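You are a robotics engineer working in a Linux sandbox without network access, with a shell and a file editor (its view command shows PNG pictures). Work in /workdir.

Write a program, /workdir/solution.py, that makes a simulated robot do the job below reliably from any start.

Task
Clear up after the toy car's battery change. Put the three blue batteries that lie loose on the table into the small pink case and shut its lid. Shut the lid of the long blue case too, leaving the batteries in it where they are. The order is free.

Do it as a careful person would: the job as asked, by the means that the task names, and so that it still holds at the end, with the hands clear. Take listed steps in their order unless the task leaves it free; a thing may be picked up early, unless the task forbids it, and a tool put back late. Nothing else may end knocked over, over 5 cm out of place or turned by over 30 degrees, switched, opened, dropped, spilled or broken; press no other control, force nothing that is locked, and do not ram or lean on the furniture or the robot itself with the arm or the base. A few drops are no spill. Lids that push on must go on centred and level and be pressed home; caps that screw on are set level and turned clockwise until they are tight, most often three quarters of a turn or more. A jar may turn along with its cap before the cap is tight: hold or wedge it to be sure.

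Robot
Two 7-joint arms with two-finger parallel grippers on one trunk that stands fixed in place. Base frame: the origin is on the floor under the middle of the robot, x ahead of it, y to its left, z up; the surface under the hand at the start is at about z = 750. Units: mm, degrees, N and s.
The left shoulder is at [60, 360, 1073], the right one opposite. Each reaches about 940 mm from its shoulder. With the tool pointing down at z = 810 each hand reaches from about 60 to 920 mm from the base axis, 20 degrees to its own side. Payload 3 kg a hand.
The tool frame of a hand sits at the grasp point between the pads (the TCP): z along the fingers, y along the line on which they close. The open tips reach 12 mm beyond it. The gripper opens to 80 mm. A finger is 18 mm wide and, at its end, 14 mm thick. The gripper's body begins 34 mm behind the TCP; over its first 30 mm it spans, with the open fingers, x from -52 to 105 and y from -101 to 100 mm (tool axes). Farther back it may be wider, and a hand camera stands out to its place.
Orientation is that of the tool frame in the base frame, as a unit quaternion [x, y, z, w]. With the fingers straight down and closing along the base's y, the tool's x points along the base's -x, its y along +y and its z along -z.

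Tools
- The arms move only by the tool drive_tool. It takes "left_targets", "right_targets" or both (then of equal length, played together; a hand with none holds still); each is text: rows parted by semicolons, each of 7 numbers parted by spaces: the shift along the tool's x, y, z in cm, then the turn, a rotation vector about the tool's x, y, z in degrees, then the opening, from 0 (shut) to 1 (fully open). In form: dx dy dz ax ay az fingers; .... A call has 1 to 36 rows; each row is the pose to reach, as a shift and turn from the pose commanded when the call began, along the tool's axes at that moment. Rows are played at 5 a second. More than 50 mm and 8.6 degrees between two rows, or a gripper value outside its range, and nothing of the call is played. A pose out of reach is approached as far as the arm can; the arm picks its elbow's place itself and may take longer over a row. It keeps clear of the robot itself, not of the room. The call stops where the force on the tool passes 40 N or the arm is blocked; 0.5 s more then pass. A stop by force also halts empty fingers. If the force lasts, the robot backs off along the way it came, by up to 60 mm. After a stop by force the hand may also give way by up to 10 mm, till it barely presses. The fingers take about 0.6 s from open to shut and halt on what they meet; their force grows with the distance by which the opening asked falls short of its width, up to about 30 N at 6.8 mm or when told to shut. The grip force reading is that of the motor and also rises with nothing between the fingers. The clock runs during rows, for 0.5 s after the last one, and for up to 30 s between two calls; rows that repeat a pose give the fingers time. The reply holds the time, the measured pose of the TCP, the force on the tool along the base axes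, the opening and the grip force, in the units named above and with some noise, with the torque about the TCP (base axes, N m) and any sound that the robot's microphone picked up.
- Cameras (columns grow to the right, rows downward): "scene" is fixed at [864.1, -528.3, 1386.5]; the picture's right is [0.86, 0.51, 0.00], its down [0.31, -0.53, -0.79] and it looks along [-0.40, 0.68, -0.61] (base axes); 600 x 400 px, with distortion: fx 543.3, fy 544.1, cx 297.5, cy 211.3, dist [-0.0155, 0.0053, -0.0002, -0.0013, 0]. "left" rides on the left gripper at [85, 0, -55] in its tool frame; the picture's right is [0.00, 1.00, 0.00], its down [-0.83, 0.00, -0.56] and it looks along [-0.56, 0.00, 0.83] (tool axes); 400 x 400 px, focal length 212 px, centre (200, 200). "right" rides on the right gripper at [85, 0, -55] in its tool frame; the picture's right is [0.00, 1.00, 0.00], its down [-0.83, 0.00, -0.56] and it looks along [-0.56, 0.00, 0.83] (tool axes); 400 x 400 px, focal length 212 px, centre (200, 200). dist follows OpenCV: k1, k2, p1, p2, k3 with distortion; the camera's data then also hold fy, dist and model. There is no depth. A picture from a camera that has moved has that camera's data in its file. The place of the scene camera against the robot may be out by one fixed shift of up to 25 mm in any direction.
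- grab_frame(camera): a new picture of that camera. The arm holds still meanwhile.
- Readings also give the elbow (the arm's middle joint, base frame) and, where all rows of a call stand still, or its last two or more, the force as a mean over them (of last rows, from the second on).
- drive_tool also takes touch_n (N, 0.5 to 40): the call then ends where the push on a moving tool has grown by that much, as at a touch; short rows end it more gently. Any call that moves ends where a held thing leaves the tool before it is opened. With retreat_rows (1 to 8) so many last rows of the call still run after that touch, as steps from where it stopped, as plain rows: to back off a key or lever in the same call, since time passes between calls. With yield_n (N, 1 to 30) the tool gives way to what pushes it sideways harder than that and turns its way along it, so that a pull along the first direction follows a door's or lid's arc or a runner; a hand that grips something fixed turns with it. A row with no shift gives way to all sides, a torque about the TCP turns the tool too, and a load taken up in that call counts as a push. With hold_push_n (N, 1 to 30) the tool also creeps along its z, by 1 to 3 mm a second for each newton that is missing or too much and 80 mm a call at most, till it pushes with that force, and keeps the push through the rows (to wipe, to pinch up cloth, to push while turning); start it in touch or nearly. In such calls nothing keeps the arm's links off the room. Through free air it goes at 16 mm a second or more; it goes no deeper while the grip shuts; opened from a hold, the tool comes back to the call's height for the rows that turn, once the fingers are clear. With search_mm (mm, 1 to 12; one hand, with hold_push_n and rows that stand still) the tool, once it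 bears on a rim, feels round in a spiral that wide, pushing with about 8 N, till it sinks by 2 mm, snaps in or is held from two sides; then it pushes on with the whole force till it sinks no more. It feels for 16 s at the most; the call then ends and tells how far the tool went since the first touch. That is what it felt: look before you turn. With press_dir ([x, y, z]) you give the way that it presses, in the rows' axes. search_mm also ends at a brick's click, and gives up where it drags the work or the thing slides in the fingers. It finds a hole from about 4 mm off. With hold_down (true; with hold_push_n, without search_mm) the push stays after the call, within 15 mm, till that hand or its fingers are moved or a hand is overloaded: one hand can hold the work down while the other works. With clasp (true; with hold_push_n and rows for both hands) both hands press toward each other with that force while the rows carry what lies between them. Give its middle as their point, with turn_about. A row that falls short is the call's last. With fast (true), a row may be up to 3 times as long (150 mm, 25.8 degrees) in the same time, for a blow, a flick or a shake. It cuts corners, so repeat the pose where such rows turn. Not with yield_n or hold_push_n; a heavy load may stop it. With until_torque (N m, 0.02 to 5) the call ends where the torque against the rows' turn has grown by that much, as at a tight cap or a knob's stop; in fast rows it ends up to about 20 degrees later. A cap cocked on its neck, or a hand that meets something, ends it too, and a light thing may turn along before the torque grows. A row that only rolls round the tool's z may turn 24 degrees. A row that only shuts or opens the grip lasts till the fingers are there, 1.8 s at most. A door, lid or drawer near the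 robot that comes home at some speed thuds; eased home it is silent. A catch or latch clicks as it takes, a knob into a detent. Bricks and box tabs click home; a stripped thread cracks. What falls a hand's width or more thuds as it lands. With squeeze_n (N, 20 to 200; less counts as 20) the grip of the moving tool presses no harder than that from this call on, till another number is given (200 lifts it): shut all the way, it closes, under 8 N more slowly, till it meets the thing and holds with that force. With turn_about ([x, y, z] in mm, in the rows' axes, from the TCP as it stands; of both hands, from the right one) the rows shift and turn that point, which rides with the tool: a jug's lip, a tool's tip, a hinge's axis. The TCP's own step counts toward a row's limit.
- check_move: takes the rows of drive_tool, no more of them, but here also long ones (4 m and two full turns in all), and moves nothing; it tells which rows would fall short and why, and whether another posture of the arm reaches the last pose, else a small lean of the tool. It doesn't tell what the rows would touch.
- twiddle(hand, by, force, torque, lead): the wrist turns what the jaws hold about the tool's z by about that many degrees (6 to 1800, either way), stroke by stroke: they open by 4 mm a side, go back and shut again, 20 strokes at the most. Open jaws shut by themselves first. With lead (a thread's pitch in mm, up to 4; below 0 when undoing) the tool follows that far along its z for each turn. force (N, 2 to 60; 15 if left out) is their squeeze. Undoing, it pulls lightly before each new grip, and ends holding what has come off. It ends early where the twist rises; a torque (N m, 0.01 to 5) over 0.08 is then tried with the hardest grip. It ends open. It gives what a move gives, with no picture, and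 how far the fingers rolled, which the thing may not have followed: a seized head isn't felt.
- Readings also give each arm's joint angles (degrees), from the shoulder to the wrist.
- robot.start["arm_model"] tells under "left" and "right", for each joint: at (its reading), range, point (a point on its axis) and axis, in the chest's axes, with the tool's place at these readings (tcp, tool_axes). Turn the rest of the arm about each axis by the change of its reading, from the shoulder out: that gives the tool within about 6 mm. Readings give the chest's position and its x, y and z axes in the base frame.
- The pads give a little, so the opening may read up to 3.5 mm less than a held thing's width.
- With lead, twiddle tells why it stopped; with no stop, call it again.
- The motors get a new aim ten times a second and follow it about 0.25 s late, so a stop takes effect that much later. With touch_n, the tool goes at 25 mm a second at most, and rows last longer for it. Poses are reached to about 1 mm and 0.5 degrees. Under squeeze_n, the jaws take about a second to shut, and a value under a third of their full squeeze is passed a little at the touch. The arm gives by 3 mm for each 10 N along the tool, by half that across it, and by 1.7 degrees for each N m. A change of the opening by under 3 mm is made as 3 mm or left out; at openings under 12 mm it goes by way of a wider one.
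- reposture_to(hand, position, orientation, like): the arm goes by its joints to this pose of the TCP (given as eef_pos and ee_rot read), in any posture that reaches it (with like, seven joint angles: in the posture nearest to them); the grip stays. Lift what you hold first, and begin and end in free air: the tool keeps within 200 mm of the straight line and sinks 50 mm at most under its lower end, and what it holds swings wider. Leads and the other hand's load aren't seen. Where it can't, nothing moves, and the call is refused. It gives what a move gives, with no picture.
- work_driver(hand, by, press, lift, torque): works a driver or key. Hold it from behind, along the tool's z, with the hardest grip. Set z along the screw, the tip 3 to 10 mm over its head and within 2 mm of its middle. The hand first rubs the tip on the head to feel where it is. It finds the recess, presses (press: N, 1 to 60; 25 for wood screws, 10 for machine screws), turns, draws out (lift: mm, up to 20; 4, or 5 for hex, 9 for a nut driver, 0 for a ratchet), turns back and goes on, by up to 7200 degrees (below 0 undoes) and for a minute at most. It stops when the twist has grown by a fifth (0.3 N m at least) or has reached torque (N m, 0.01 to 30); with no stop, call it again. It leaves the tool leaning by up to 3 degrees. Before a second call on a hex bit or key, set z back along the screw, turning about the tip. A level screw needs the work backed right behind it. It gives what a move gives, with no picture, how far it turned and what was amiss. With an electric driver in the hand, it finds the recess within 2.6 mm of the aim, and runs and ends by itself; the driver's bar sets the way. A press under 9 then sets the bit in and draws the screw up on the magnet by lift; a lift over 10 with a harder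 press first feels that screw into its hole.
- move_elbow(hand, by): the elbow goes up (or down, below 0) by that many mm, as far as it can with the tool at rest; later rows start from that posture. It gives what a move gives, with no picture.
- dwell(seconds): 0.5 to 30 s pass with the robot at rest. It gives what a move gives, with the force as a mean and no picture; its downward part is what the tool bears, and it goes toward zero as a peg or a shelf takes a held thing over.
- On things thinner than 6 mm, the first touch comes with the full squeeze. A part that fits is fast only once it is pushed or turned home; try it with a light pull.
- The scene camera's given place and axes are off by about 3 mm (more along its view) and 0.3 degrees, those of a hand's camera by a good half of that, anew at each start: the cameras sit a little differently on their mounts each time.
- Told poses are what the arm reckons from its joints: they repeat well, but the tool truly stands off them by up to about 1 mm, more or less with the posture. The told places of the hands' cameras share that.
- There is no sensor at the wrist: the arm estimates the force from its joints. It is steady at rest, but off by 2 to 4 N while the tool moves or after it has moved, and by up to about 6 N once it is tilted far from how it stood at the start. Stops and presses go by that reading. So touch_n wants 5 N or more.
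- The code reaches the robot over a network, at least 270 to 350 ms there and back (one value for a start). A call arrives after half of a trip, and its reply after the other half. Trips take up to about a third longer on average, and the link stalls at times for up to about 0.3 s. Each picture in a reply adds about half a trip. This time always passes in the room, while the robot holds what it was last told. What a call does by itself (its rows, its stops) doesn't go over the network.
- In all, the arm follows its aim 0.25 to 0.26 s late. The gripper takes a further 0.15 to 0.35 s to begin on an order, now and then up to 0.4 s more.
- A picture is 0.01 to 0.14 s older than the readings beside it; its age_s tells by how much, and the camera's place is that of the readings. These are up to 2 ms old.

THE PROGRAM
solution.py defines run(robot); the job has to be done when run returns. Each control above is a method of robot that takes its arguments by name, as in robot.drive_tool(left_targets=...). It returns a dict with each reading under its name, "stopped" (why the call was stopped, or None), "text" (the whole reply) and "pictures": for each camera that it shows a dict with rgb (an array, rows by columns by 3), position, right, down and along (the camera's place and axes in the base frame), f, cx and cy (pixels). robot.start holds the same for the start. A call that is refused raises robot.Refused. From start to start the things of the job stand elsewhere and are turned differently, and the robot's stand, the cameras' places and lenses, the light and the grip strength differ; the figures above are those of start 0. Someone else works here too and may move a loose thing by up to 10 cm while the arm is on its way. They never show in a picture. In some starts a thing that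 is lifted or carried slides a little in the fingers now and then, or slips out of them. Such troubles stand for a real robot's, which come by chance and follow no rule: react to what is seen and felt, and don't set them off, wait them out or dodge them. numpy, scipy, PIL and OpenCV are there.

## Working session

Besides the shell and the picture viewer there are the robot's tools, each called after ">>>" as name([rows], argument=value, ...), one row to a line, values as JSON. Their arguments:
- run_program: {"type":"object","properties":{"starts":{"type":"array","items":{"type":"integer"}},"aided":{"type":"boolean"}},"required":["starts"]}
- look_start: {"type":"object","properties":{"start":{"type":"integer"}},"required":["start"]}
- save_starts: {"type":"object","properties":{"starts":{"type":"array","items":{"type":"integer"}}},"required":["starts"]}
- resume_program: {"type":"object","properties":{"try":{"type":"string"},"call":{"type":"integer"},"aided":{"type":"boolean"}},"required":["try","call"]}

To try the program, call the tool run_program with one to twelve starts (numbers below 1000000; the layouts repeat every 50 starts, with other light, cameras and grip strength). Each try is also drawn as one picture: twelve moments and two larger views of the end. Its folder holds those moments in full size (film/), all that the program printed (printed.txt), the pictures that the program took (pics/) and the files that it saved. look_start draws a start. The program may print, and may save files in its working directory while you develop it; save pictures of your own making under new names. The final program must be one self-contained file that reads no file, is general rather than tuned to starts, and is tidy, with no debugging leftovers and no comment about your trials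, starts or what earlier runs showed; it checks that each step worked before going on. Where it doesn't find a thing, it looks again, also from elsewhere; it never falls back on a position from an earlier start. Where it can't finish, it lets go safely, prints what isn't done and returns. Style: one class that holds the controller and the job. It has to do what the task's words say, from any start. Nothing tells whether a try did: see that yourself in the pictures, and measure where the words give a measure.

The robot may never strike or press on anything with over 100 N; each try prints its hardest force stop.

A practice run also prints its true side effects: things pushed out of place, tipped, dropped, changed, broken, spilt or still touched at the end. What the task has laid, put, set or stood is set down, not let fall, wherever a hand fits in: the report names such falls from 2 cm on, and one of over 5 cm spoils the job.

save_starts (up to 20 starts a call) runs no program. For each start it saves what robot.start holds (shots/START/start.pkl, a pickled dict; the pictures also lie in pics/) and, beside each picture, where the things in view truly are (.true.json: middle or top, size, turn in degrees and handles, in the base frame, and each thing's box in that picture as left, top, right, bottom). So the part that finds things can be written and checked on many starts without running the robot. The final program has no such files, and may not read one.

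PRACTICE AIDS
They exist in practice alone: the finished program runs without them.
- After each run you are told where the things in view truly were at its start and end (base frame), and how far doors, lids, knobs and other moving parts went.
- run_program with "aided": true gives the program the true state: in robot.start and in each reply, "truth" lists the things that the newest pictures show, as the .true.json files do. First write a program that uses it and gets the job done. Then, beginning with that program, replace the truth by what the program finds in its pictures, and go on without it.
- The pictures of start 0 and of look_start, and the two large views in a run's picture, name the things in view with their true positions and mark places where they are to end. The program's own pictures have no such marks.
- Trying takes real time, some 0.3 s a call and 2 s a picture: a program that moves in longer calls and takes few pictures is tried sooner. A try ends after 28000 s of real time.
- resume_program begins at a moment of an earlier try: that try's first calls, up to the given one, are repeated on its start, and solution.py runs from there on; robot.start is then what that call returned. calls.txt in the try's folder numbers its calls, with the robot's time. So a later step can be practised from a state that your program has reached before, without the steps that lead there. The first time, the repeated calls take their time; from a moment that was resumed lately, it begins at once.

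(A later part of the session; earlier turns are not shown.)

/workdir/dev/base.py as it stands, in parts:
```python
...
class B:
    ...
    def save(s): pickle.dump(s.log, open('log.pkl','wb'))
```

>>> run_program(starts=[401,452,504,555,607,659,711,763,817,869,920,971])

```text
start 401: the program ran to its end; ended at 242 s after 91 calls; force stops 0; side effects: none; picture: runs/030_start401/film.png
truly, at the start (base frame, mm): toy car battery middle [858.0, 103.0, 757.0], turned -17.0 degrees; pink case top [544.0, 1.0, 754.0], turned -101.0 degrees; toy car battery middle [463.0, 135.0, 757.0], turned -69.0 degrees; toy car battery middle [457.0, 223.0, 757.0], turned 64.0 degrees; pink case lid middle [593.0, -9.0, 818.0], turned to 90.0 degrees (shut 0.0, open 95.0); blue case lid middle [563.0, -250.0, 808.0], turned to 90.0 degrees (shut 0.0, open 95.0); new battery middle [533.0, -192.0, 761.0], turned 94.0 degrees; blue case middle [520.0, -250.0, 760.0], turned -90.0 degrees; new battery middle [516.0, -186.0, 761.0], turned -91.0 degrees; new battery middle [500.0, -184.0, 761.0], turned -88.0 degrees; plush bee middle [717.0, 367.0, 778.0]; pink case middle [544.0, 1.0, 761.0], turned -101.0 degrees; rear wheel pair middle [847.0, -320.0, 764.0], turned to -0.0 degrees (shut 0.0, open 360.0); reverse button middle [647.0, 484.0, 777.0], slid to -0.0 (shut 0.0, open 2.0); radio car middle [902.0, -320.0, 778.0], turned -90.0 degrees; forward button middle [646.0, 500.0, 777.0], slid to -0.0 (shut 0.0, open 2.0)
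truly, at the end (base frame, mm): toy car battery middle [544.0, -25.0, 761.0], turned -11.0 degrees; pink case top [545.0, 0.0, 754.0], turned -101.0 degrees; toy car battery middle [551.0, 29.0, 761.0], turned 164.0 degrees; toy car battery middle [560.0, 42.0, 761.0], turned -16.0 degrees; pink case lid middle [543.0, 1.0, 777.0], turned to -0.0 degrees (shut 0.0, open 95.0); blue case lid middle [519.0, -250.0, 775.0], turned to -0.0 degrees (shut 0.0, open 95.0); blue case middle [520.0, -250.0, 760.0], turned -90.0 degrees
truly, parts that move: pink case lid turns from 0 (shut) to 95 (open) degrees: 90 at the start, -0 to 90 on the way, -0 at the end; blue case lid turns from 0 (shut) to 95 (open) degrees: 90 at the start, -0 to 90 on the way, -0 at the end; rear wheel pair turns from 0 (shut) to 360 (open) degrees: -0 at the start, -0 to -0 on the way, -0 at the end; reverse button slides from 0 (shut) to 2 (open) mm: -0 at the start, -0 to -0 on the way, -0 at the end; forward button slides from 0 (shut) to 2 (open) mm: -0 at the start, -0 to -0 on the way, -0 at the end; clear case lid turns from 0 (shut) to 95 (open) degrees: -0 at the start, -0 to -0 on the way, -0 at the end; front wheel pair turns from 0 (shut) to 360 (open) degrees: -0 at the start, -0 to -0 on the way, -0 at the end; test button slides from 0 (shut) to 3 (open) mm: -0 at the start, -0 to -0 on the way, -0 at the end
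Done: batteries packed, both lids shut.

start 452: the program ran to its end; ended at 232 s after 89 calls; force stops 0; side effects: none; picture: runs/030_start452/film.png
truly, at the start (base frame, mm): toy car battery middle [591.0, 173.0, 757.0], turned 41.0 degrees; pink case top [698.0, 71.0, 754.0], turned 179.0 degrees; toy car battery middle [485.0, 237.0, 757.0], turned 86.0 degrees; toy car battery middle [454.0, 57.0, 757.0], turned 113.0 degrees; pink case lid middle [697.0, 21.0, 818.0], turned to 90.0 degrees (shut 0.0, open 95.0); blue case lid middle [613.0, -200.0, 808.0], turned to 90.0 degrees (shut 0.0, open 95.0); new battery middle [583.0, -142.0, 761.0], turned 94.0 degrees; new battery middle [566.0, -136.0, 761.0], turned -91.0 degrees; new battery middle [550.0, -134.0, 761.0], turned -88.0 degrees; blue case middle [570.0, -200.0, 760.0], turned -90.0 degrees; radio car middle [807.0, -270.0, 778.0], turned -90.0 degrees; pink case middle [698.0, 71.0, 761.0], turned 179.0 degrees; front wheel pair middle [864.0, -270.0, 764.0], turned to -0.0 degrees (shut 0.0, open 360.0); plush bee middle [767.0, 417.0, 778.0]; reverse button middle [697.0, 533.0, 777.0], slid to -0.0 (shut 0.0, open 2.0); remote control middle [662.0, 540.0, 763.0], turned -86.0 degrees
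truly, at the end (base frame, mm): toy car battery middle [744.0, 71.0, 761.0], turned 89.0 degrees; pink case top [698.0, 70.0, 754.0], turned 179.0 degrees; toy car battery middle [675.0, 73.0, 761.0], turned 89.0 degrees; toy car battery middle [706.0, 71.0, 761.0], turned -91.0 degrees; pink case lid middle [698.0, 71.0, 777.0], turned to -0.0 degrees (shut 0.0, open 95.0); blue case lid middle [569.0, -200.0, 775.0], turned to -0.0 degrees (shut 0.0, open 95.0)
truly, parts that move: pink case lid turns from 0 (shut) to 95 (open) degrees: 90 at the start, -0 to 90 on the way, -0 at the end; blue case lid turns from 0 (shut) to 95 (open) degrees: 90 at the start, -0 to 90 on the way, -0 at the end; front wheel pair turns from 0 (shut) to 360 (open) degrees: -0 at the start, -0 to -0 on the way, -0 at the end; reverse button slides from 0 (shut) to 2 (open) mm: -0 at the start, -0 to -0 on the way, -0 at the end; forward button slides from 0 (shut) to 2 (open) mm: -0 at the start, -0 to -0 on the way, -0 at the end; test button slides from 0 (shut) to 3 (open) mm: -0 at the start, -0 to -0 on the way, -0 at the end; rear wheel pair turns from 0 (shut) to 360 (open) degrees: -0 at the start, -0 to -0 on the way, -0 at the end
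Done: batteries packed, both lids shut.

start 504: the program ran to its end; ended at 227 s after 88 calls; force stops 0; side effects: none; picture: runs/030_start504/film.png
truly, at the start (base frame, mm): toy car battery middle [680.0, -71.0, 757.0], turned 156.0 degrees; pink case top [498.0, 122.0, 754.0], turned 105.0 degrees; toy car battery middle [870.0, 140.0, 757.0], turned 70.0 degrees; toy car battery middle [666.0, 225.0, 757.0], turned -26.0 degrees; pink case lid middle [450.0, 109.0, 818.0], turned to 90.0 degrees (shut 0.0, open 95.0); blue case lid middle [663.0, -300.0, 808.0], turned to 90.0 degrees (shut 0.0, open 95.0); pink case middle [498.0, 122.0, 761.0], turned 105.0 degrees; blue case middle [620.0, -300.0, 760.0], turned -90.0 degrees; new battery middle [600.0, -234.0, 761.0], turned -88.0 degrees; new battery middle [616.0, -236.0, 761.0], turned -91.0 degrees; new battery middle [633.0, -242.0, 761.0], turned 94.0 degrees; plush bee middle [817.0, 317.0, 778.0]; remote control middle [712.0, 440.0, 763.0], turned -86.0 degrees; rear wheel pair middle [894.0, -322.0, 764.0], turned to -0.0 degrees (shut 0.0, open 360.0)
truly, at the end (base frame, mm): toy car battery middle [489.0, 164.0, 761.0], turned -165.0 degrees; pink case top [499.0, 122.0, 754.0], turned 105.0 degrees; toy car battery middle [504.0, 99.0, 761.0], turned -164.0 degrees; toy car battery middle [498.0, 133.0, 761.0], turned -165.0 degrees; pink case lid middle [500.0, 122.0, 777.0], turned to -0.0 degrees (shut 0.0, open 95.0); blue case lid middle [619.0, -300.0, 775.0], turned to -0.0 degrees (shut 0.0, open 95.0)
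truly, parts that move: pink case lid turns from 0 (shut) to 95 (open) degrees: 90 at the start, -0 to 90 on the way, -0 at the end; blue case lid turns from 0 (shut) to 95 (open) degrees: 90 at the start, -0 to 90 on the way, -0 at the end; rear wheel pair turns from 0 (shut) to 360 (open) degrees: -0 at the start, -0 to -0 on the way, -0 at the end; forward button slides from 0 (shut) to 2 (open) mm: -0 at the start, -0 to -0 on the way, -0 at the end; front wheel pair turns from 0 (shut) to 360 (open) degrees: -0 at the start, -0 to -0 on the way, -0 at the end; test button slides from 0 (shut) to 3 (open) mm: -0 at the start, -0 to -0 on the way, -0 at the end; clear case lid turns from 0 (shut) to 95 (open) degrees: -0 at the start, -0 to -0 on the way, -0 at the end
Done: batteries packed, both lids shut.

start 555: the program ran to its end; ended at 258 s after 91 calls; force stops 0; side effects: none; picture: runs/030_start555/film.png
truly, at the start (base frame, mm): toy car battery middle [645.0, 71.0, 757.0], turned 166.0 degrees; pink case top [513.0, 8.0, 754.0], turned -3.0 degrees; toy car battery middle [747.0, 206.0, 757.0], turned -106.0 degrees; toy car battery middle [355.0, 141.0, 757.0], turned 151.0 degrees; pink case lid middle [516.0, 58.0, 818.0], turned to 90.0 degrees (shut 0.0, open 95.0); blue case lid middle [513.0, -200.0, 808.0], turned to 90.0 degrees (shut 0.0, open 95.0); rear wheel pair middle [708.0, -270.0, 764.0], turned to -0.0 degrees (shut 0.0, open 360.0); radio car middle [763.0, -270.0, 778.0], turned -90.0 degrees; blue case middle [470.0, -200.0, 760.0], turned -90.0 degrees; new battery middle [483.0, -142.0, 761.0], turned 94.0 degrees; new battery middle [466.0, -136.0, 761.0], turned -91.0 degrees; front wheel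 pair middle [820.0, -270.0, 764.0], turned to -0.0 degrees (shut 0.0, open 360.0); notebook middle [580.0, -530.0, 756.0], turned -6.0 degrees; new battery middle [450.0, -134.0, 761.0], turned -88.0 degrees; test button middle [798.0, -448.0, 773.0], slid to -0.0 (shut 0.0, open 3.0); battery tester middle [810.0, -450.0, 764.0], turned -102.0 degrees
truly, at the end (base frame, mm): toy car battery middle [532.0, 0.0, 761.0], turned 88.0 degrees; pink case top [514.0, 8.0, 754.0], turned -3.0 degrees; toy car battery middle [491.0, 5.0, 761.0], turned 87.0 degrees; toy car battery middle [559.0, 4.0, 761.0], turned 87.0 degrees; pink case lid middle [514.0, 7.0, 777.0], turned to -0.0 degrees (shut 0.0, open 95.0); blue case lid middle [469.0, -200.0, 775.0], turned to -0.0 degrees (shut 0.0, open 95.0); remote control middle [562.0, 540.0, 763.0], turned -86.0 degrees; notebook middle [580.0, -530.0, 756.0], turned -6.0 degrees; plastic pot plant middle [564.0, 634.0, 823.0], turned -90.0 degrees; plush bee middle [667.0, 417.0, 778.0]
truly, parts that move: pink case lid turns from 0 (shut) to 95 (open) degrees: 90 at the start, -0 to 90 on the way, -0 at the end; blue case lid turns from 0 (shut) to 95 (open) degrees: 90 at the start, -0 to 90 on the way, -0 at the end; rear wheel pair turns from 0 (shut) to 360 (open) degrees: -0 at the start, -0 to -0 on the way, -0 at the end; front wheel pair turns from 0 (shut) to 360 (open) degrees: -0 at the start, -0 to -0 on the way, -0 at the end; test button slides from 0 (shut) to 3 (open) mm: -0 at the start, -0 to -0 on the way, -0 at the end; reverse button slides from 0 (shut) to 2 (open) mm: -0 at the start, -0 to -0 on the way, -0 at the end; clear case lid turns from 0 (shut) to 95 (open) degrees: -0 at the start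, -0 to -0 on the way, -0 at the end
Done: batteries packed, both lids shut.

start 607: the program ran to its end; ended at 238 s after 89 calls; force stops 0; side effects: none; picture: runs/030_start607/film.png
truly, at the start (base frame, mm): toy car battery middle [634.0, 4.0, 757.0], turned -63.0 degrees; pink case top [768.0, 151.0, 754.0], turned -90.0 degrees; toy car battery middle [560.0, 274.0, 757.0], turned 75.0 degrees; toy car battery middle [542.0, 194.0, 757.0], turned -72.0 degrees; pink case lid middle [818.0, 151.0, 818.0], turned to 90.0 degrees (shut 0.0, open 95.0); blue case lid middle [663.0, -250.0, 808.0], turned to 90.0 degrees (shut 0.0, open 95.0); new battery middle [600.0, -184.0, 761.0], turned -88.0 degrees; new battery middle [616.0, -186.0, 761.0], turned -91.0 degrees; new battery middle [633.0, -192.0, 761.0], turned 94.0 degrees; blue case middle [620.0, -250.0, 760.0], turned -90.0 degrees; pink case middle [768.0, 151.0, 761.0], turned -90.0 degrees; plush bee middle [817.0, 367.0, 778.0]; remote control middle [712.0, 490.0, 763.0], turned -86.0 degrees
truly, at the end (base frame, mm): toy car battery middle [769.0, 105.0, 761.0], turned 1.0 degrees; pink case top [769.0, 150.0, 754.0], turned -90.0 degrees; toy car battery middle [774.0, 121.0, 761.0], turned -175.0 degrees; toy car battery middle [768.0, 173.0, 761.0], turned 0.0 degrees; pink case lid middle [768.0, 150.0, 777.0], turned to -0.0 degrees (shut 0.0, open 95.0); blue case lid middle [620.0, -250.0, 775.0], turned to -0.0 degrees (shut 0.0, open 95.0)
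truly, parts that move: pink case lid turns from 0 (shut) to 95 (open) degrees: 90 at the start, -0 to 90.1 on the way, -0 at the end; blue case lid turns from 0 (shut) to 95 (open) degrees: 90 at the start, -0 to 90 on the way, -0 at the end; forward button slides from 0 (shut) to 2 (open) mm: -0 at the start, -0 to -0 on the way, -0 at the end; front wheel pair turns from 0 (shut) to 360 (open) degrees: -0 at the start, -0 to -0 on the way, -0 at the end; rear wheel pair turns from 0 (shut) to 360 (open) degrees: -0 at the start, -0 to -0 on the way, -0 at the end; clear case lid turns from 0 (shut) to 95 (open) degrees: -0 at the start, -0 to -0 on the way, -0 at the end
Done: batteries packed, both lids shut.

start 659: the program ran to its end; ended at 254 s after 89 calls; force stops 0; side effects: none; picture: runs/030_start659/film.png
truly, at the start (base frame, mm): toy car battery middle [677.0, -48.0, 757.0], turned -44.0 degrees; pink case top [742.0, 141.0, 754.0], turned 44.0 degrees; toy car battery middle [520.0, 118.0, 757.0], turned 156.0 degrees; toy car battery middle [456.0, 1.0, 757.0], turned 89.0 degrees; pink case lid middle [708.0, 177.0, 818.0], turned to 90.0 degrees (shut 0.0, open 95.0); blue case lid middle [613.0, -250.0, 808.0], turned to 90.0 degrees (shut 0.0, open 95.0); blue case middle [570.0, -250.0, 760.0], turned -90.0 degrees; new battery middle [583.0, -192.0, 761.0], turned 94.0 degrees; new battery middle [566.0, -186.0, 761.0], turned -91.0 degrees; new battery middle [550.0, -184.0, 761.0], turned -88.0 degrees; rear wheel pair middle [775.0, -320.0, 764.0], turned to -0.0 degrees (shut 0.0, open 360.0); radio car middle [830.0, -320.0, 778.0], turned -90.0 degrees; pink case middle [742.0, 141.0, 761.0], turned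 44.0 degrees; notebook middle [680.0, -580.0, 756.0], turned -6.0 degrees; plush bee middle [767.0, 367.0, 778.0]; front wheel pair middle [887.0, -320.0, 764.0], turned to -0.0 degrees (shut 0.0, open 360.0)
truly, at the end (base frame, mm): toy car battery middle [750.0, 141.0, 761.0], turned 134.0 degrees; pink case top [753.0, 151.0, 754.0], turned 44.0 degrees; toy car battery middle [777.0, 168.0, 761.0], turned 149.0 degrees; toy car battery middle [732.0, 125.0, 761.0], turned -46.0 degrees; pink case lid middle [754.0, 150.0, 777.0], turned to -0.0 degrees (shut 0.0, open 95.0); blue case lid middle [569.0, -250.0, 775.0], turned to -0.0 degrees (shut 0.0, open 95.0)
truly, parts that move: pink case lid turns from 0 (shut) to 95 (open) degrees: 90 at the start, -0 to 90 on the way, -0 at the end; blue case lid turns from 0 (shut) to 95 (open) degrees: 90 at the start, -0 to 90 on the way, -0 at the end; rear wheel pair turns from 0 (shut) to 360 (open) degrees: -0 at the start, -0 to -0 on the way, -0 at the end; front wheel pair turns from 0 (shut) to 360 (open) degrees: -0 at the start, -0 to -0 on the way, -0 at the end; reverse button slides from 0 (shut) to 2 (open) mm: -0 at the start, -0 to -0 on the way, -0 at the end; forward button slides from 0 (shut) to 2 (open) mm: -0 at the start, -0 to -0 on the way, -0 at the end; test button slides from 0 (shut) to 3 (open) mm: -0 at the start, -0 to -0 on the way, -0 at the end; clear case lid turns from 0 (shut) to 95 (open) degrees: -0 at the start, -0 to -0 on the way, -0 at the end
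Done: batteries packed, both lids shut.

start 711: the program ran to its end; ended at 230 s after 91 calls; force stops 0; side effects: none; picture: runs/030_start711/film.png
truly, at the start (base frame, mm): toy car battery middle [702.0, 226.0, 757.0], turned 125.0 degrees; pink case top [652.0, 13.0, 754.0], turned -146.0 degrees; toy car battery middle [779.0, 39.0, 757.0], turned 114.0 degrees; toy car battery middle [531.0, 212.0, 757.0], turned 54.0 degrees; pink case lid middle [680.0, -29.0, 818.0], turned to 90.0 degrees (shut 0.0, open 95.0); blue case lid middle [713.0, -250.0, 808.0], turned to 90.0 degrees (shut 0.0, open 95.0); blue case middle [670.0, -250.0, 760.0], turned -90.0 degrees; new battery middle [650.0, -184.0, 761.0], turned -88.0 degrees; new battery middle [666.0, -186.0, 761.0], turned -91.0 degrees; new battery middle [683.0, -192.0, 761.0], turned 94.0 degrees; rear wheel pair middle [815.0, -320.0, 764.0], turned to -0.0 degrees (shut 0.0, open 360.0); pink case middle [652.0, 13.0, 761.0], turned -146.0 degrees; plush bee middle [867.0, 367.0, 778.0]; radio car middle [870.0, -320.0, 778.0], turned -90.0 degrees; remote control middle [762.0, 490.0, 763.0], turned -86.0 degrees
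truly, at the end (base frame, mm): toy car battery middle [664.0, 15.0, 761.0], turned 124.0 degrees; pink case top [653.0, 13.0, 754.0], turned -146.0 degrees; toy car battery middle [633.0, 0.0, 761.0], turned 124.0 degrees; toy car battery middle [688.0, 41.0, 761.0], turned -56.0 degrees; pink case lid middle [652.0, 14.0, 777.0], turned to -0.0 degrees (shut 0.0, open 95.0); blue case lid middle [670.0, -250.0, 775.0], turned to -0.0 degrees (shut 0.0, open 95.0)
truly, parts that move: pink case lid turns from 0 (shut) to 95 (open) degrees: 90 at the start, -0 to 90 on the way, -0 at the end; blue case lid turns from 0 (shut) to 95 (open) degrees: 90 at the start, -0 to 90 on the way, -0 at the end; rear wheel pair turns from 0 (shut) to 360 (open) degrees: -0 at the start, -0 to -0 on the way, -0 at the end; reverse button slides from 0 (shut) to 2 (open) mm: -0 at the start, -0 to -0 on the way, -0 at the end; forward button slides from 0 (shut) to 2 (open) mm: -0 at the start, -0 to -0 on the way, -0 at the end; front wheel pair turns from 0 (shut) to 360 (open) degrees: -0 at the start, -0 to -0 on the way, -0 at the end; test button slides from 0 (shut) to 3 (open) mm: -0 at the start, -0 to -0 on the way, -0 at the end
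Done: batteries packed, both lids shut.

start 763: the program ran to its end; ended at 232 s after 88 calls; force stops 0; side effects: none; picture: runs/030_start763/film.png
truly, at the start (base frame, mm): toy car battery middle [484.0, 262.0, 757.0], turned -105.0 degrees; pink case top [675.0, 73.0, 754.0], turned -79.0 degrees; toy car battery middle [554.0, 332.0, 757.0], turned -166.0 degrees; toy car battery middle [538.0, 245.0, 757.0], turned -119.0 degrees; pink case lid middle [724.0, 83.0, 818.0], turned to 90.0 degrees (shut 0.0, open 95.0); blue case lid middle [663.0, -200.0, 808.0], turned to 90.0 degrees (shut 0.0, open 95.0); blue case middle [620.0, -200.0, 760.0], turned -90.0 degrees; new battery middle [633.0, -142.0, 761.0], turned 94.0 degrees; new battery middle [616.0, -136.0, 761.0], turned -91.0 degrees; new battery middle [600.0, -134.0, 761.0], turned -88.0 degrees; plush bee middle [817.0, 417.0, 778.0]; rear wheel pair middle [820.0, -270.0, 764.0], turned to -0.0 degrees (shut 0.0, open 360.0); reverse button middle [747.0, 533.0, 777.0], slid to -0.0 (shut 0.0, open 2.0); remote control middle [712.0, 540.0, 763.0], turned -86.0 degrees; pink case middle [675.0, 73.0, 761.0], turned -79.0 degrees; radio car middle [875.0, -270.0, 778.0], turned -90.0 degrees
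truly, at the end (base frame, mm): toy car battery middle [668.0, 99.0, 761.0], turned -169.0 degrees; pink case top [675.0, 73.0, 754.0], turned -79.0 degrees; toy car battery middle [678.0, 51.0, 761.0], turned 12.0 degrees; toy car battery middle [665.0, 115.0, 761.0], turned -169.0 degrees; pink case lid middle [674.0, 73.0, 777.0], turned to -0.0 degrees (shut 0.0, open 95.0); blue case lid middle [619.0, -200.0, 775.0], turned to -0.0 degrees (shut 0.0, open 95.0)
truly, parts that move: pink case lid turns from 0 (shut) to 95 (open) degrees: 90 at the start, -0 to 90.1 on the way, -0 at the end; blue case lid turns from 0 (shut) to 95 (open) degrees: 90 at the start, -0 to 90 on the way, -0 at the end; rear wheel pair turns from 0 (shut) to 360 (open) degrees: -0 at the start, -0 to -0 on the way, -0 at the end; reverse button slides from 0 (shut) to 2 (open) mm: -0 at the start, -0 to -0 on the way, -0 at the end; forward button slides from 0 (shut) to 2 (open) mm: -0 at the start, -0 to -0 on the way, -0 at the end; front wheel pair turns from 0 (shut) to 360 (open) degrees: -0 at the start, -0 to -0 on the way, -0 at the end; tester cradle spring slides from 0 (shut) to 6 (open) mm: -0 at the start, -0 to -0 on the way, -0 at the end
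Done: batteries packed, both lids shut.

start 817: the program ran to its end; ended at 231 s after 91 calls; force stops 0; side effects: none; picture: runs/030_start817/film.png
truly, at the start (base frame, mm): toy car battery middle [648.0, 23.0, 757.0], turned 7.0 degrees; pink case top [522.0, 94.0, 754.0], turned 157.0 degrees; toy car battery middle [720.0, 157.0, 757.0], turned -97.0 degrees; toy car battery middle [495.0, 214.0, 757.0], turned 32.0 degrees; pink case lid middle [503.0, 48.0, 818.0], turned to 90.0 degrees (shut 0.0, open 95.0); blue case lid middle [663.0, -200.0, 808.0], turned to 90.0 degrees (shut 0.0, open 95.0); new battery middle [600.0, -134.0, 761.0], turned -88.0 degrees; new battery middle [616.0, -136.0, 761.0], turned -91.0 degrees; pink case middle [522.0, 94.0, 761.0], turned 157.0 degrees; new battery middle [633.0, -142.0, 761.0], turned 94.0 degrees; blue case middle [620.0, -200.0, 760.0], turned -90.0 degrees; plush bee middle [817.0, 417.0, 778.0]; radio car middle [843.0, -270.0, 778.0], turned -90.0 degrees; reverse button middle [747.0, 533.0, 777.0], slid to -0.0 (shut 0.0, open 2.0); remote control middle [712.0, 540.0, 763.0], turned -86.0 degrees; forward button middle [746.0, 550.0, 777.0], slid to -0.0 (shut 0.0, open 2.0)
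truly, at the end (base frame, mm): toy car battery middle [540.0, 90.0, 761.0], turned 54.0 degrees; pink case top [522.0, 93.0, 754.0], turned 157.0 degrees; toy car battery middle [498.0, 104.0, 761.0], turned -120.0 degrees; toy car battery middle [554.0, 70.0, 761.0], turned -133.0 degrees; pink case lid middle [523.0, 94.0, 777.0], turned to -0.0 degrees (shut 0.0, open 95.0); blue case lid middle [620.0, -200.0, 775.0], turned to -0.0 degrees (shut 0.0, open 95.0)
truly, parts that move: pink case lid turns from 0 (shut) to 95 (open) degrees: 90 at the start, -0 to 90 on the way, -0 at the end; blue case lid turns from 0 (shut) to 95 (open) degrees: 90 at the start, -0 to 90 on the way, -0 at the end; reverse button slides from 0 (shut) to 2 (open) mm: -0 at the start, -0 to -0 on the way, -0 at the end; forward button slides from 0 (shut) to 2 (open) mm: -0 at the start, -0 to -0 on the way, -0 at the end; front wheel pair turns from 0 (shut) to 360 (open) degrees: -0 at the start, -0 to -0 on the way, -0 at the end; test button slides from 0 (shut) to 3 (open) mm: -0 at the start, -0 to -0 on the way, -0 at the end; rear wheel pair turns from 0 (shut) to 360 (open) degrees: -0 at the start, -0 to -0 on the way, -0 at the end; clear case lid turns from 0 (shut) to 95 (open) degrees: -0 at the start, -0 to -0 on the way, -0 at the end
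Done: batteries packed, both lids shut.

start 869: the program ran to its end; ended at 242 s after 89 calls; force stops 0; side effects: none; picture: runs/030_start869/film.png
truly, at the start (base frame, mm): toy car battery middle [728.0, 218.0, 757.0], turned 2.0 degrees; pink case top [670.0, 28.0, 754.0], turned 73.0 degrees; toy car battery middle [829.0, 31.0, 757.0], turned -148.0 degrees; toy car battery middle [527.0, 115.0, 757.0], turned 67.0 degrees; pink case lid middle [622.0, 43.0, 818.0], turned to 90.0 degrees (shut 0.0, open 95.0); blue case lid middle [663.0, -300.0, 808.0], turned to 90.0 degrees (shut 0.0, open 95.0); new battery middle [600.0, -234.0, 761.0], turned -88.0 degrees; new battery middle [616.0, -236.0, 761.0], turned -91.0 degrees; new battery middle [633.0, -242.0, 761.0], turned 94.0 degrees; blue case middle [620.0, -300.0, 760.0], turned -90.0 degrees; pink case middle [670.0, 28.0, 761.0], turned 73.0 degrees; rear wheel pair middle [856.0, -370.0, 764.0], turned to -0.0 degrees (shut 0.0, open 360.0); radio car middle [911.0, -370.0, 778.0], turned -90.0 degrees
truly, at the end (base frame, mm): toy car battery middle [663.0, -18.0, 761.0], turned 162.0 degrees; pink case top [671.0, 27.0, 754.0], turned 73.0 degrees; toy car battery middle [680.0, 47.0, 761.0], turned -17.0 degrees; toy car battery middle [668.0, -2.0, 761.0], turned -15.0 degrees; pink case lid middle [672.0, 27.0, 777.0], turned to -0.0 degrees (shut 0.0, open 95.0); blue case lid middle [619.0, -300.0, 775.0], turned to -0.0 degrees (shut 0.0, open 95.0)
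truly, parts that move: pink case lid turns from 0 (shut) to 95 (open) degrees: 90 at the start, -0 to 90 on the way, -0 at the end; blue case lid turns from 0 (shut) to 95 (open) degrees: 90 at the start, -0 to 90 on the way, -0 at the end; rear wheel pair turns from 0 (shut) to 360 (open) degrees: -0 at the start, -0 to -0 on the way, -0 at the end; reverse button slides from 0 (shut) to 2 (open) mm: -0 at the start, -0 to -0 on the way, -0 at the end; front wheel pair turns from 0 (shut) to 360 (open) degrees: -0 at the start, -0 to -0 on the way, -0 at the end; clear case lid turns from 0 (shut) to 95 (open) degrees: -0 at the start, -0 to -0 on the way, -0 at the end
Done: batteries packed, both lids shut.

start 920: the program ran to its end; ended at 227 s after 90 calls; force stops 0; side effects: none; picture: runs/030_start920/film.png
truly, at the start (base frame, mm): toy car battery middle [721.0, 93.0, 757.0], turned 104.0 degrees; pink case top [662.0, -12.0, 754.0], turned -161.0 degrees; toy car battery middle [513.0, 112.0, 757.0], turned 112.0 degrees; toy car battery middle [606.0, 275.0, 757.0], turned -19.0 degrees; pink case lid middle [678.0, -59.0, 818.0], turned to 90.0 degrees (shut 0.0, open 95.0); blue case lid middle [613.0, -200.0, 808.0], turned to 90.0 degrees (shut 0.0, open 95.0); blue case middle [570.0, -200.0, 760.0], turned -90.0 degrees; plush bee middle [767.0, 417.0, 778.0]; pink case middle [662.0, -12.0, 761.0], turned -161.0 degrees; new battery middle [583.0, -142.0, 761.0], turned 94.0 degrees; new battery middle [566.0, -136.0, 761.0], turned -91.0 degrees; new battery middle [550.0, -134.0, 761.0], turned -88.0 degrees; notebook middle [680.0, -530.0, 756.0], turned -6.0 degrees; reverse button middle [697.0, 533.0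, 777.0], slid to -0.0 (shut 0.0, open 2.0); remote control middle [662.0, 540.0, 763.0], turned -86.0 degrees; forward button middle [696.0, 550.0, 777.0], slid to -0.0 (shut 0.0, open 2.0)
truly, at the end (base frame, mm): toy car battery middle [671.0, -6.0, 761.0], turned 109.0 degrees; pink case top [663.0, -12.0, 754.0], turned -161.0 degrees; toy car battery middle [638.0, -18.0, 761.0], turned 109.0 degrees; toy car battery middle [707.0, 1.0, 761.0], turned 108.0 degrees; pink case lid middle [663.0, -10.0, 777.0], turned to -0.0 degrees (shut 0.0, open 95.0); blue case lid middle [569.0, -200.0, 775.0], turned to -0.0 degrees (shut 0.0, open 95.0)
truly, parts that move: pink case lid turns from 0 (shut) to 95 (open) degrees: 90 at the start, -0 to 90.1 on the way, -0 at the end; blue case lid turns from 0 (shut) to 95 (open) degrees: 90 at the start, -0 to 90 on the way, -0 at the end; reverse button slides from 0 (shut) to 2 (open) mm: -0 at the start, -0 to -0 on the way, -0 at the end; forward button slides from 0 (shut) to 2 (open) mm: -0 at the start, -0 to -0 on the way, -0 at the end; front wheel pair turns from 0 (shut) to 360 (open) degrees: -0 at the start, -0 to -0 on the way, -0 at the end; test button slides from 0 (shut) to 3 (open) mm: -0 at the start, -0 to -0 on the way, -0 at the end; rear wheel pair turns from 0 (shut) to 360 (open) degrees: -0 at the start, -0 to -0 on the way, -0 at the end
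Done: batteries packed, both lids shut.

start 971: the program ran to its end; ended at 270 s after 88 calls; force stops 0; side effects: none; picture: runs/030_start971/film.png
truly, at the start (base frame, mm): toy car battery middle [570.0, 54.0, 757.0], turned 99.0 degrees; pink case top [701.0, -25.0, 754.0], turned 112.0 degrees; toy car battery middle [640.0, 169.0, 757.0], turned -169.0 degrees; toy car battery middle [541.0, -77.0, 757.0], turned -150.0 degrees; pink case lid middle [655.0, -44.0, 818.0], turned to 90.0 degrees (shut 0.0, open 95.0); blue case lid middle [713.0, -300.0, 808.0], turned to 90.0 degrees (shut 0.0, open 95.0); blue case middle [670.0, -300.0, 760.0], turned -90.0 degrees; new battery middle [650.0, -234.0, 761.0], turned -88.0 degrees; new battery middle [666.0, -236.0, 761.0], turned -91.0 degrees; new battery middle [683.0, -242.0, 761.0], turned 94.0 degrees; rear wheel pair middle [795.0, -370.0, 764.0], turned to -0.0 degrees (shut 0.0, open 360.0); pink case middle [701.0, -25.0, 761.0], turned 112.0 degrees; radio car middle [850.0, -370.0, 778.0], turned -90.0 degrees; plush bee middle [867.0, 317.0, 778.0]; notebook middle [780.0, -630.0, 756.0], turned -6.0 degrees; front wheel pair middle [907.0, -370.0, 764.0], turned to -0.0 degrees (shut 0.0, open 360.0)
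truly, at the end (base frame, mm): toy car battery middle [714.0, -45.0, 761.0], turned -157.0 degrees; pink case top [701.0, -24.0, 754.0], turned 112.0 degrees; toy car battery middle [705.0, -16.0, 761.0], turned 23.0 degrees; toy car battery middle [690.0, 20.0, 761.0], turned 23.0 degrees; pink case lid middle [702.0, -24.0, 777.0], turned to -0.0 degrees (shut 0.0, open 95.0); blue case lid middle [670.0, -300.0, 775.0], turned to -0.0 degrees (shut 0.0, open 95.0)
truly, parts that move: pink case lid turns from 0 (shut) to 95 (open) degrees: 90 at the start, -0 to 90.1 on the way, -0 at the end; blue case lid turns from 0 (shut) to 95 (open) degrees: 90 at the start, -0 to 90 on the way, -0 at the end; rear wheel pair turns from 0 (shut) to 360 (open) degrees: -0 at the start, -0 to -0 on the way, -0 at the end; front wheel pair turns from 0 (shut) to 360 (open) degrees: -0 at the start, -0 to -0 on the way, -0 at the end; reverse button slides from 0 (shut) to 2 (open) mm: -0 at the start, -0 to -0 on the way, -0 at the end; forward button slides from 0 (shut) to 2 (open) mm: -0 at the start, -0 to -0 on the way, -0 at the end; test button slides from 0 (shut) to 3 (open) mm: -0 at the start, -0 to -0 on the way, -0 at the end
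Done: batteries packed, both lids shut.
```

```bash
cd /workdir; python - <<'E'
import glob,numpy as np
from PIL import Image
rows=[]
for r in ('029_start349','029_start324','030_start659','030_start971'):
    f=sorted(p for p in glob.glob(f'runs/{r}/pics/*.png') if 'scene' not in p)
    k=[p for p in f if not p.split('/')[-1].startswith('000')]
    rows.append(np.vstack([np.array(Image.open(p).convert('RGB').crop((60,40,340,300))) for p in (k[8],k[-1])]))
Image.fromarray(np.hstack(rows)).save('dev/m2.png')
E
md5sum solution.py dev/solution_v3.py
```

```text
6d722f25738d5accfac07768572ac7b2  solution.py
6d722f25738d5accfac07768572ac7b2  dev/solution_v3.py
```

View /workdir/dev/m2.png

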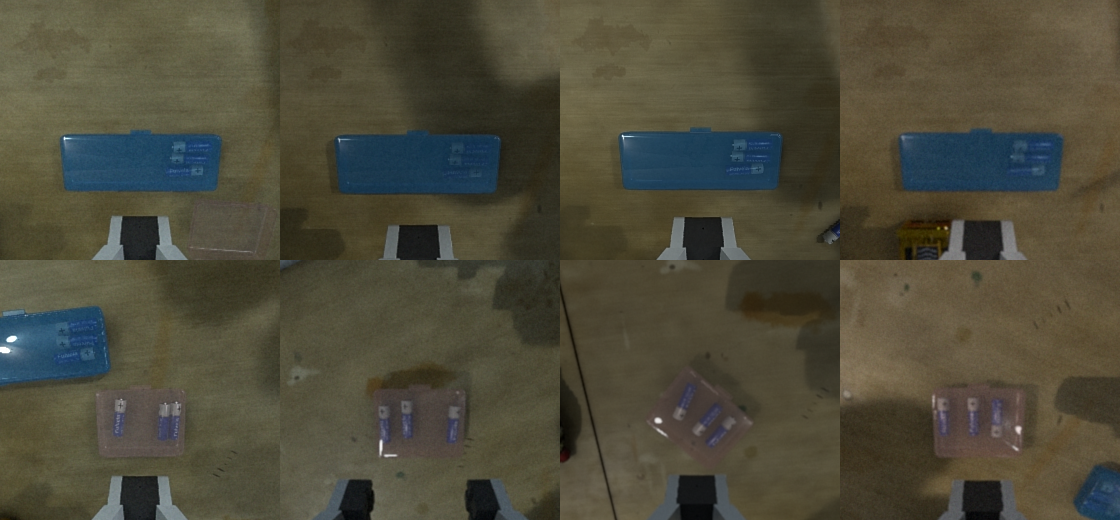

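```bash
cd /workdir; md5sum solution.py dev/solution_v3.py; wc -l solution.py; python -c "import ast;ast.parse(open('solution.py').read());print('ok')"; grep -nE "open\(|imread|imwrite|pickle|truth|np\.load|np\.save" solution.py; grep -n "^class \|^def " solution.py
```

```text
6d722f25738d5accfac07768572ac7b2  solution.py
6d722f25738d5accfac07768572ac7b2  dev/solution_v3.py
1301 solution.py
ok
80:def norm(vectors):
84:def heading(angle):
90:def bearing(vector):
94:def wrap(angle, period=360.0):
98:def ramp(value, low, high):
103:def lifted(points, height):
108:def combinations(*choices):
113:def about_up(angle):
117:def tool_turn(yaw, pitch, roll=0.0):
123:def box_points(box, spacing=np.inf):
130:class BatteryTidier:
1300:def run(robot):
```

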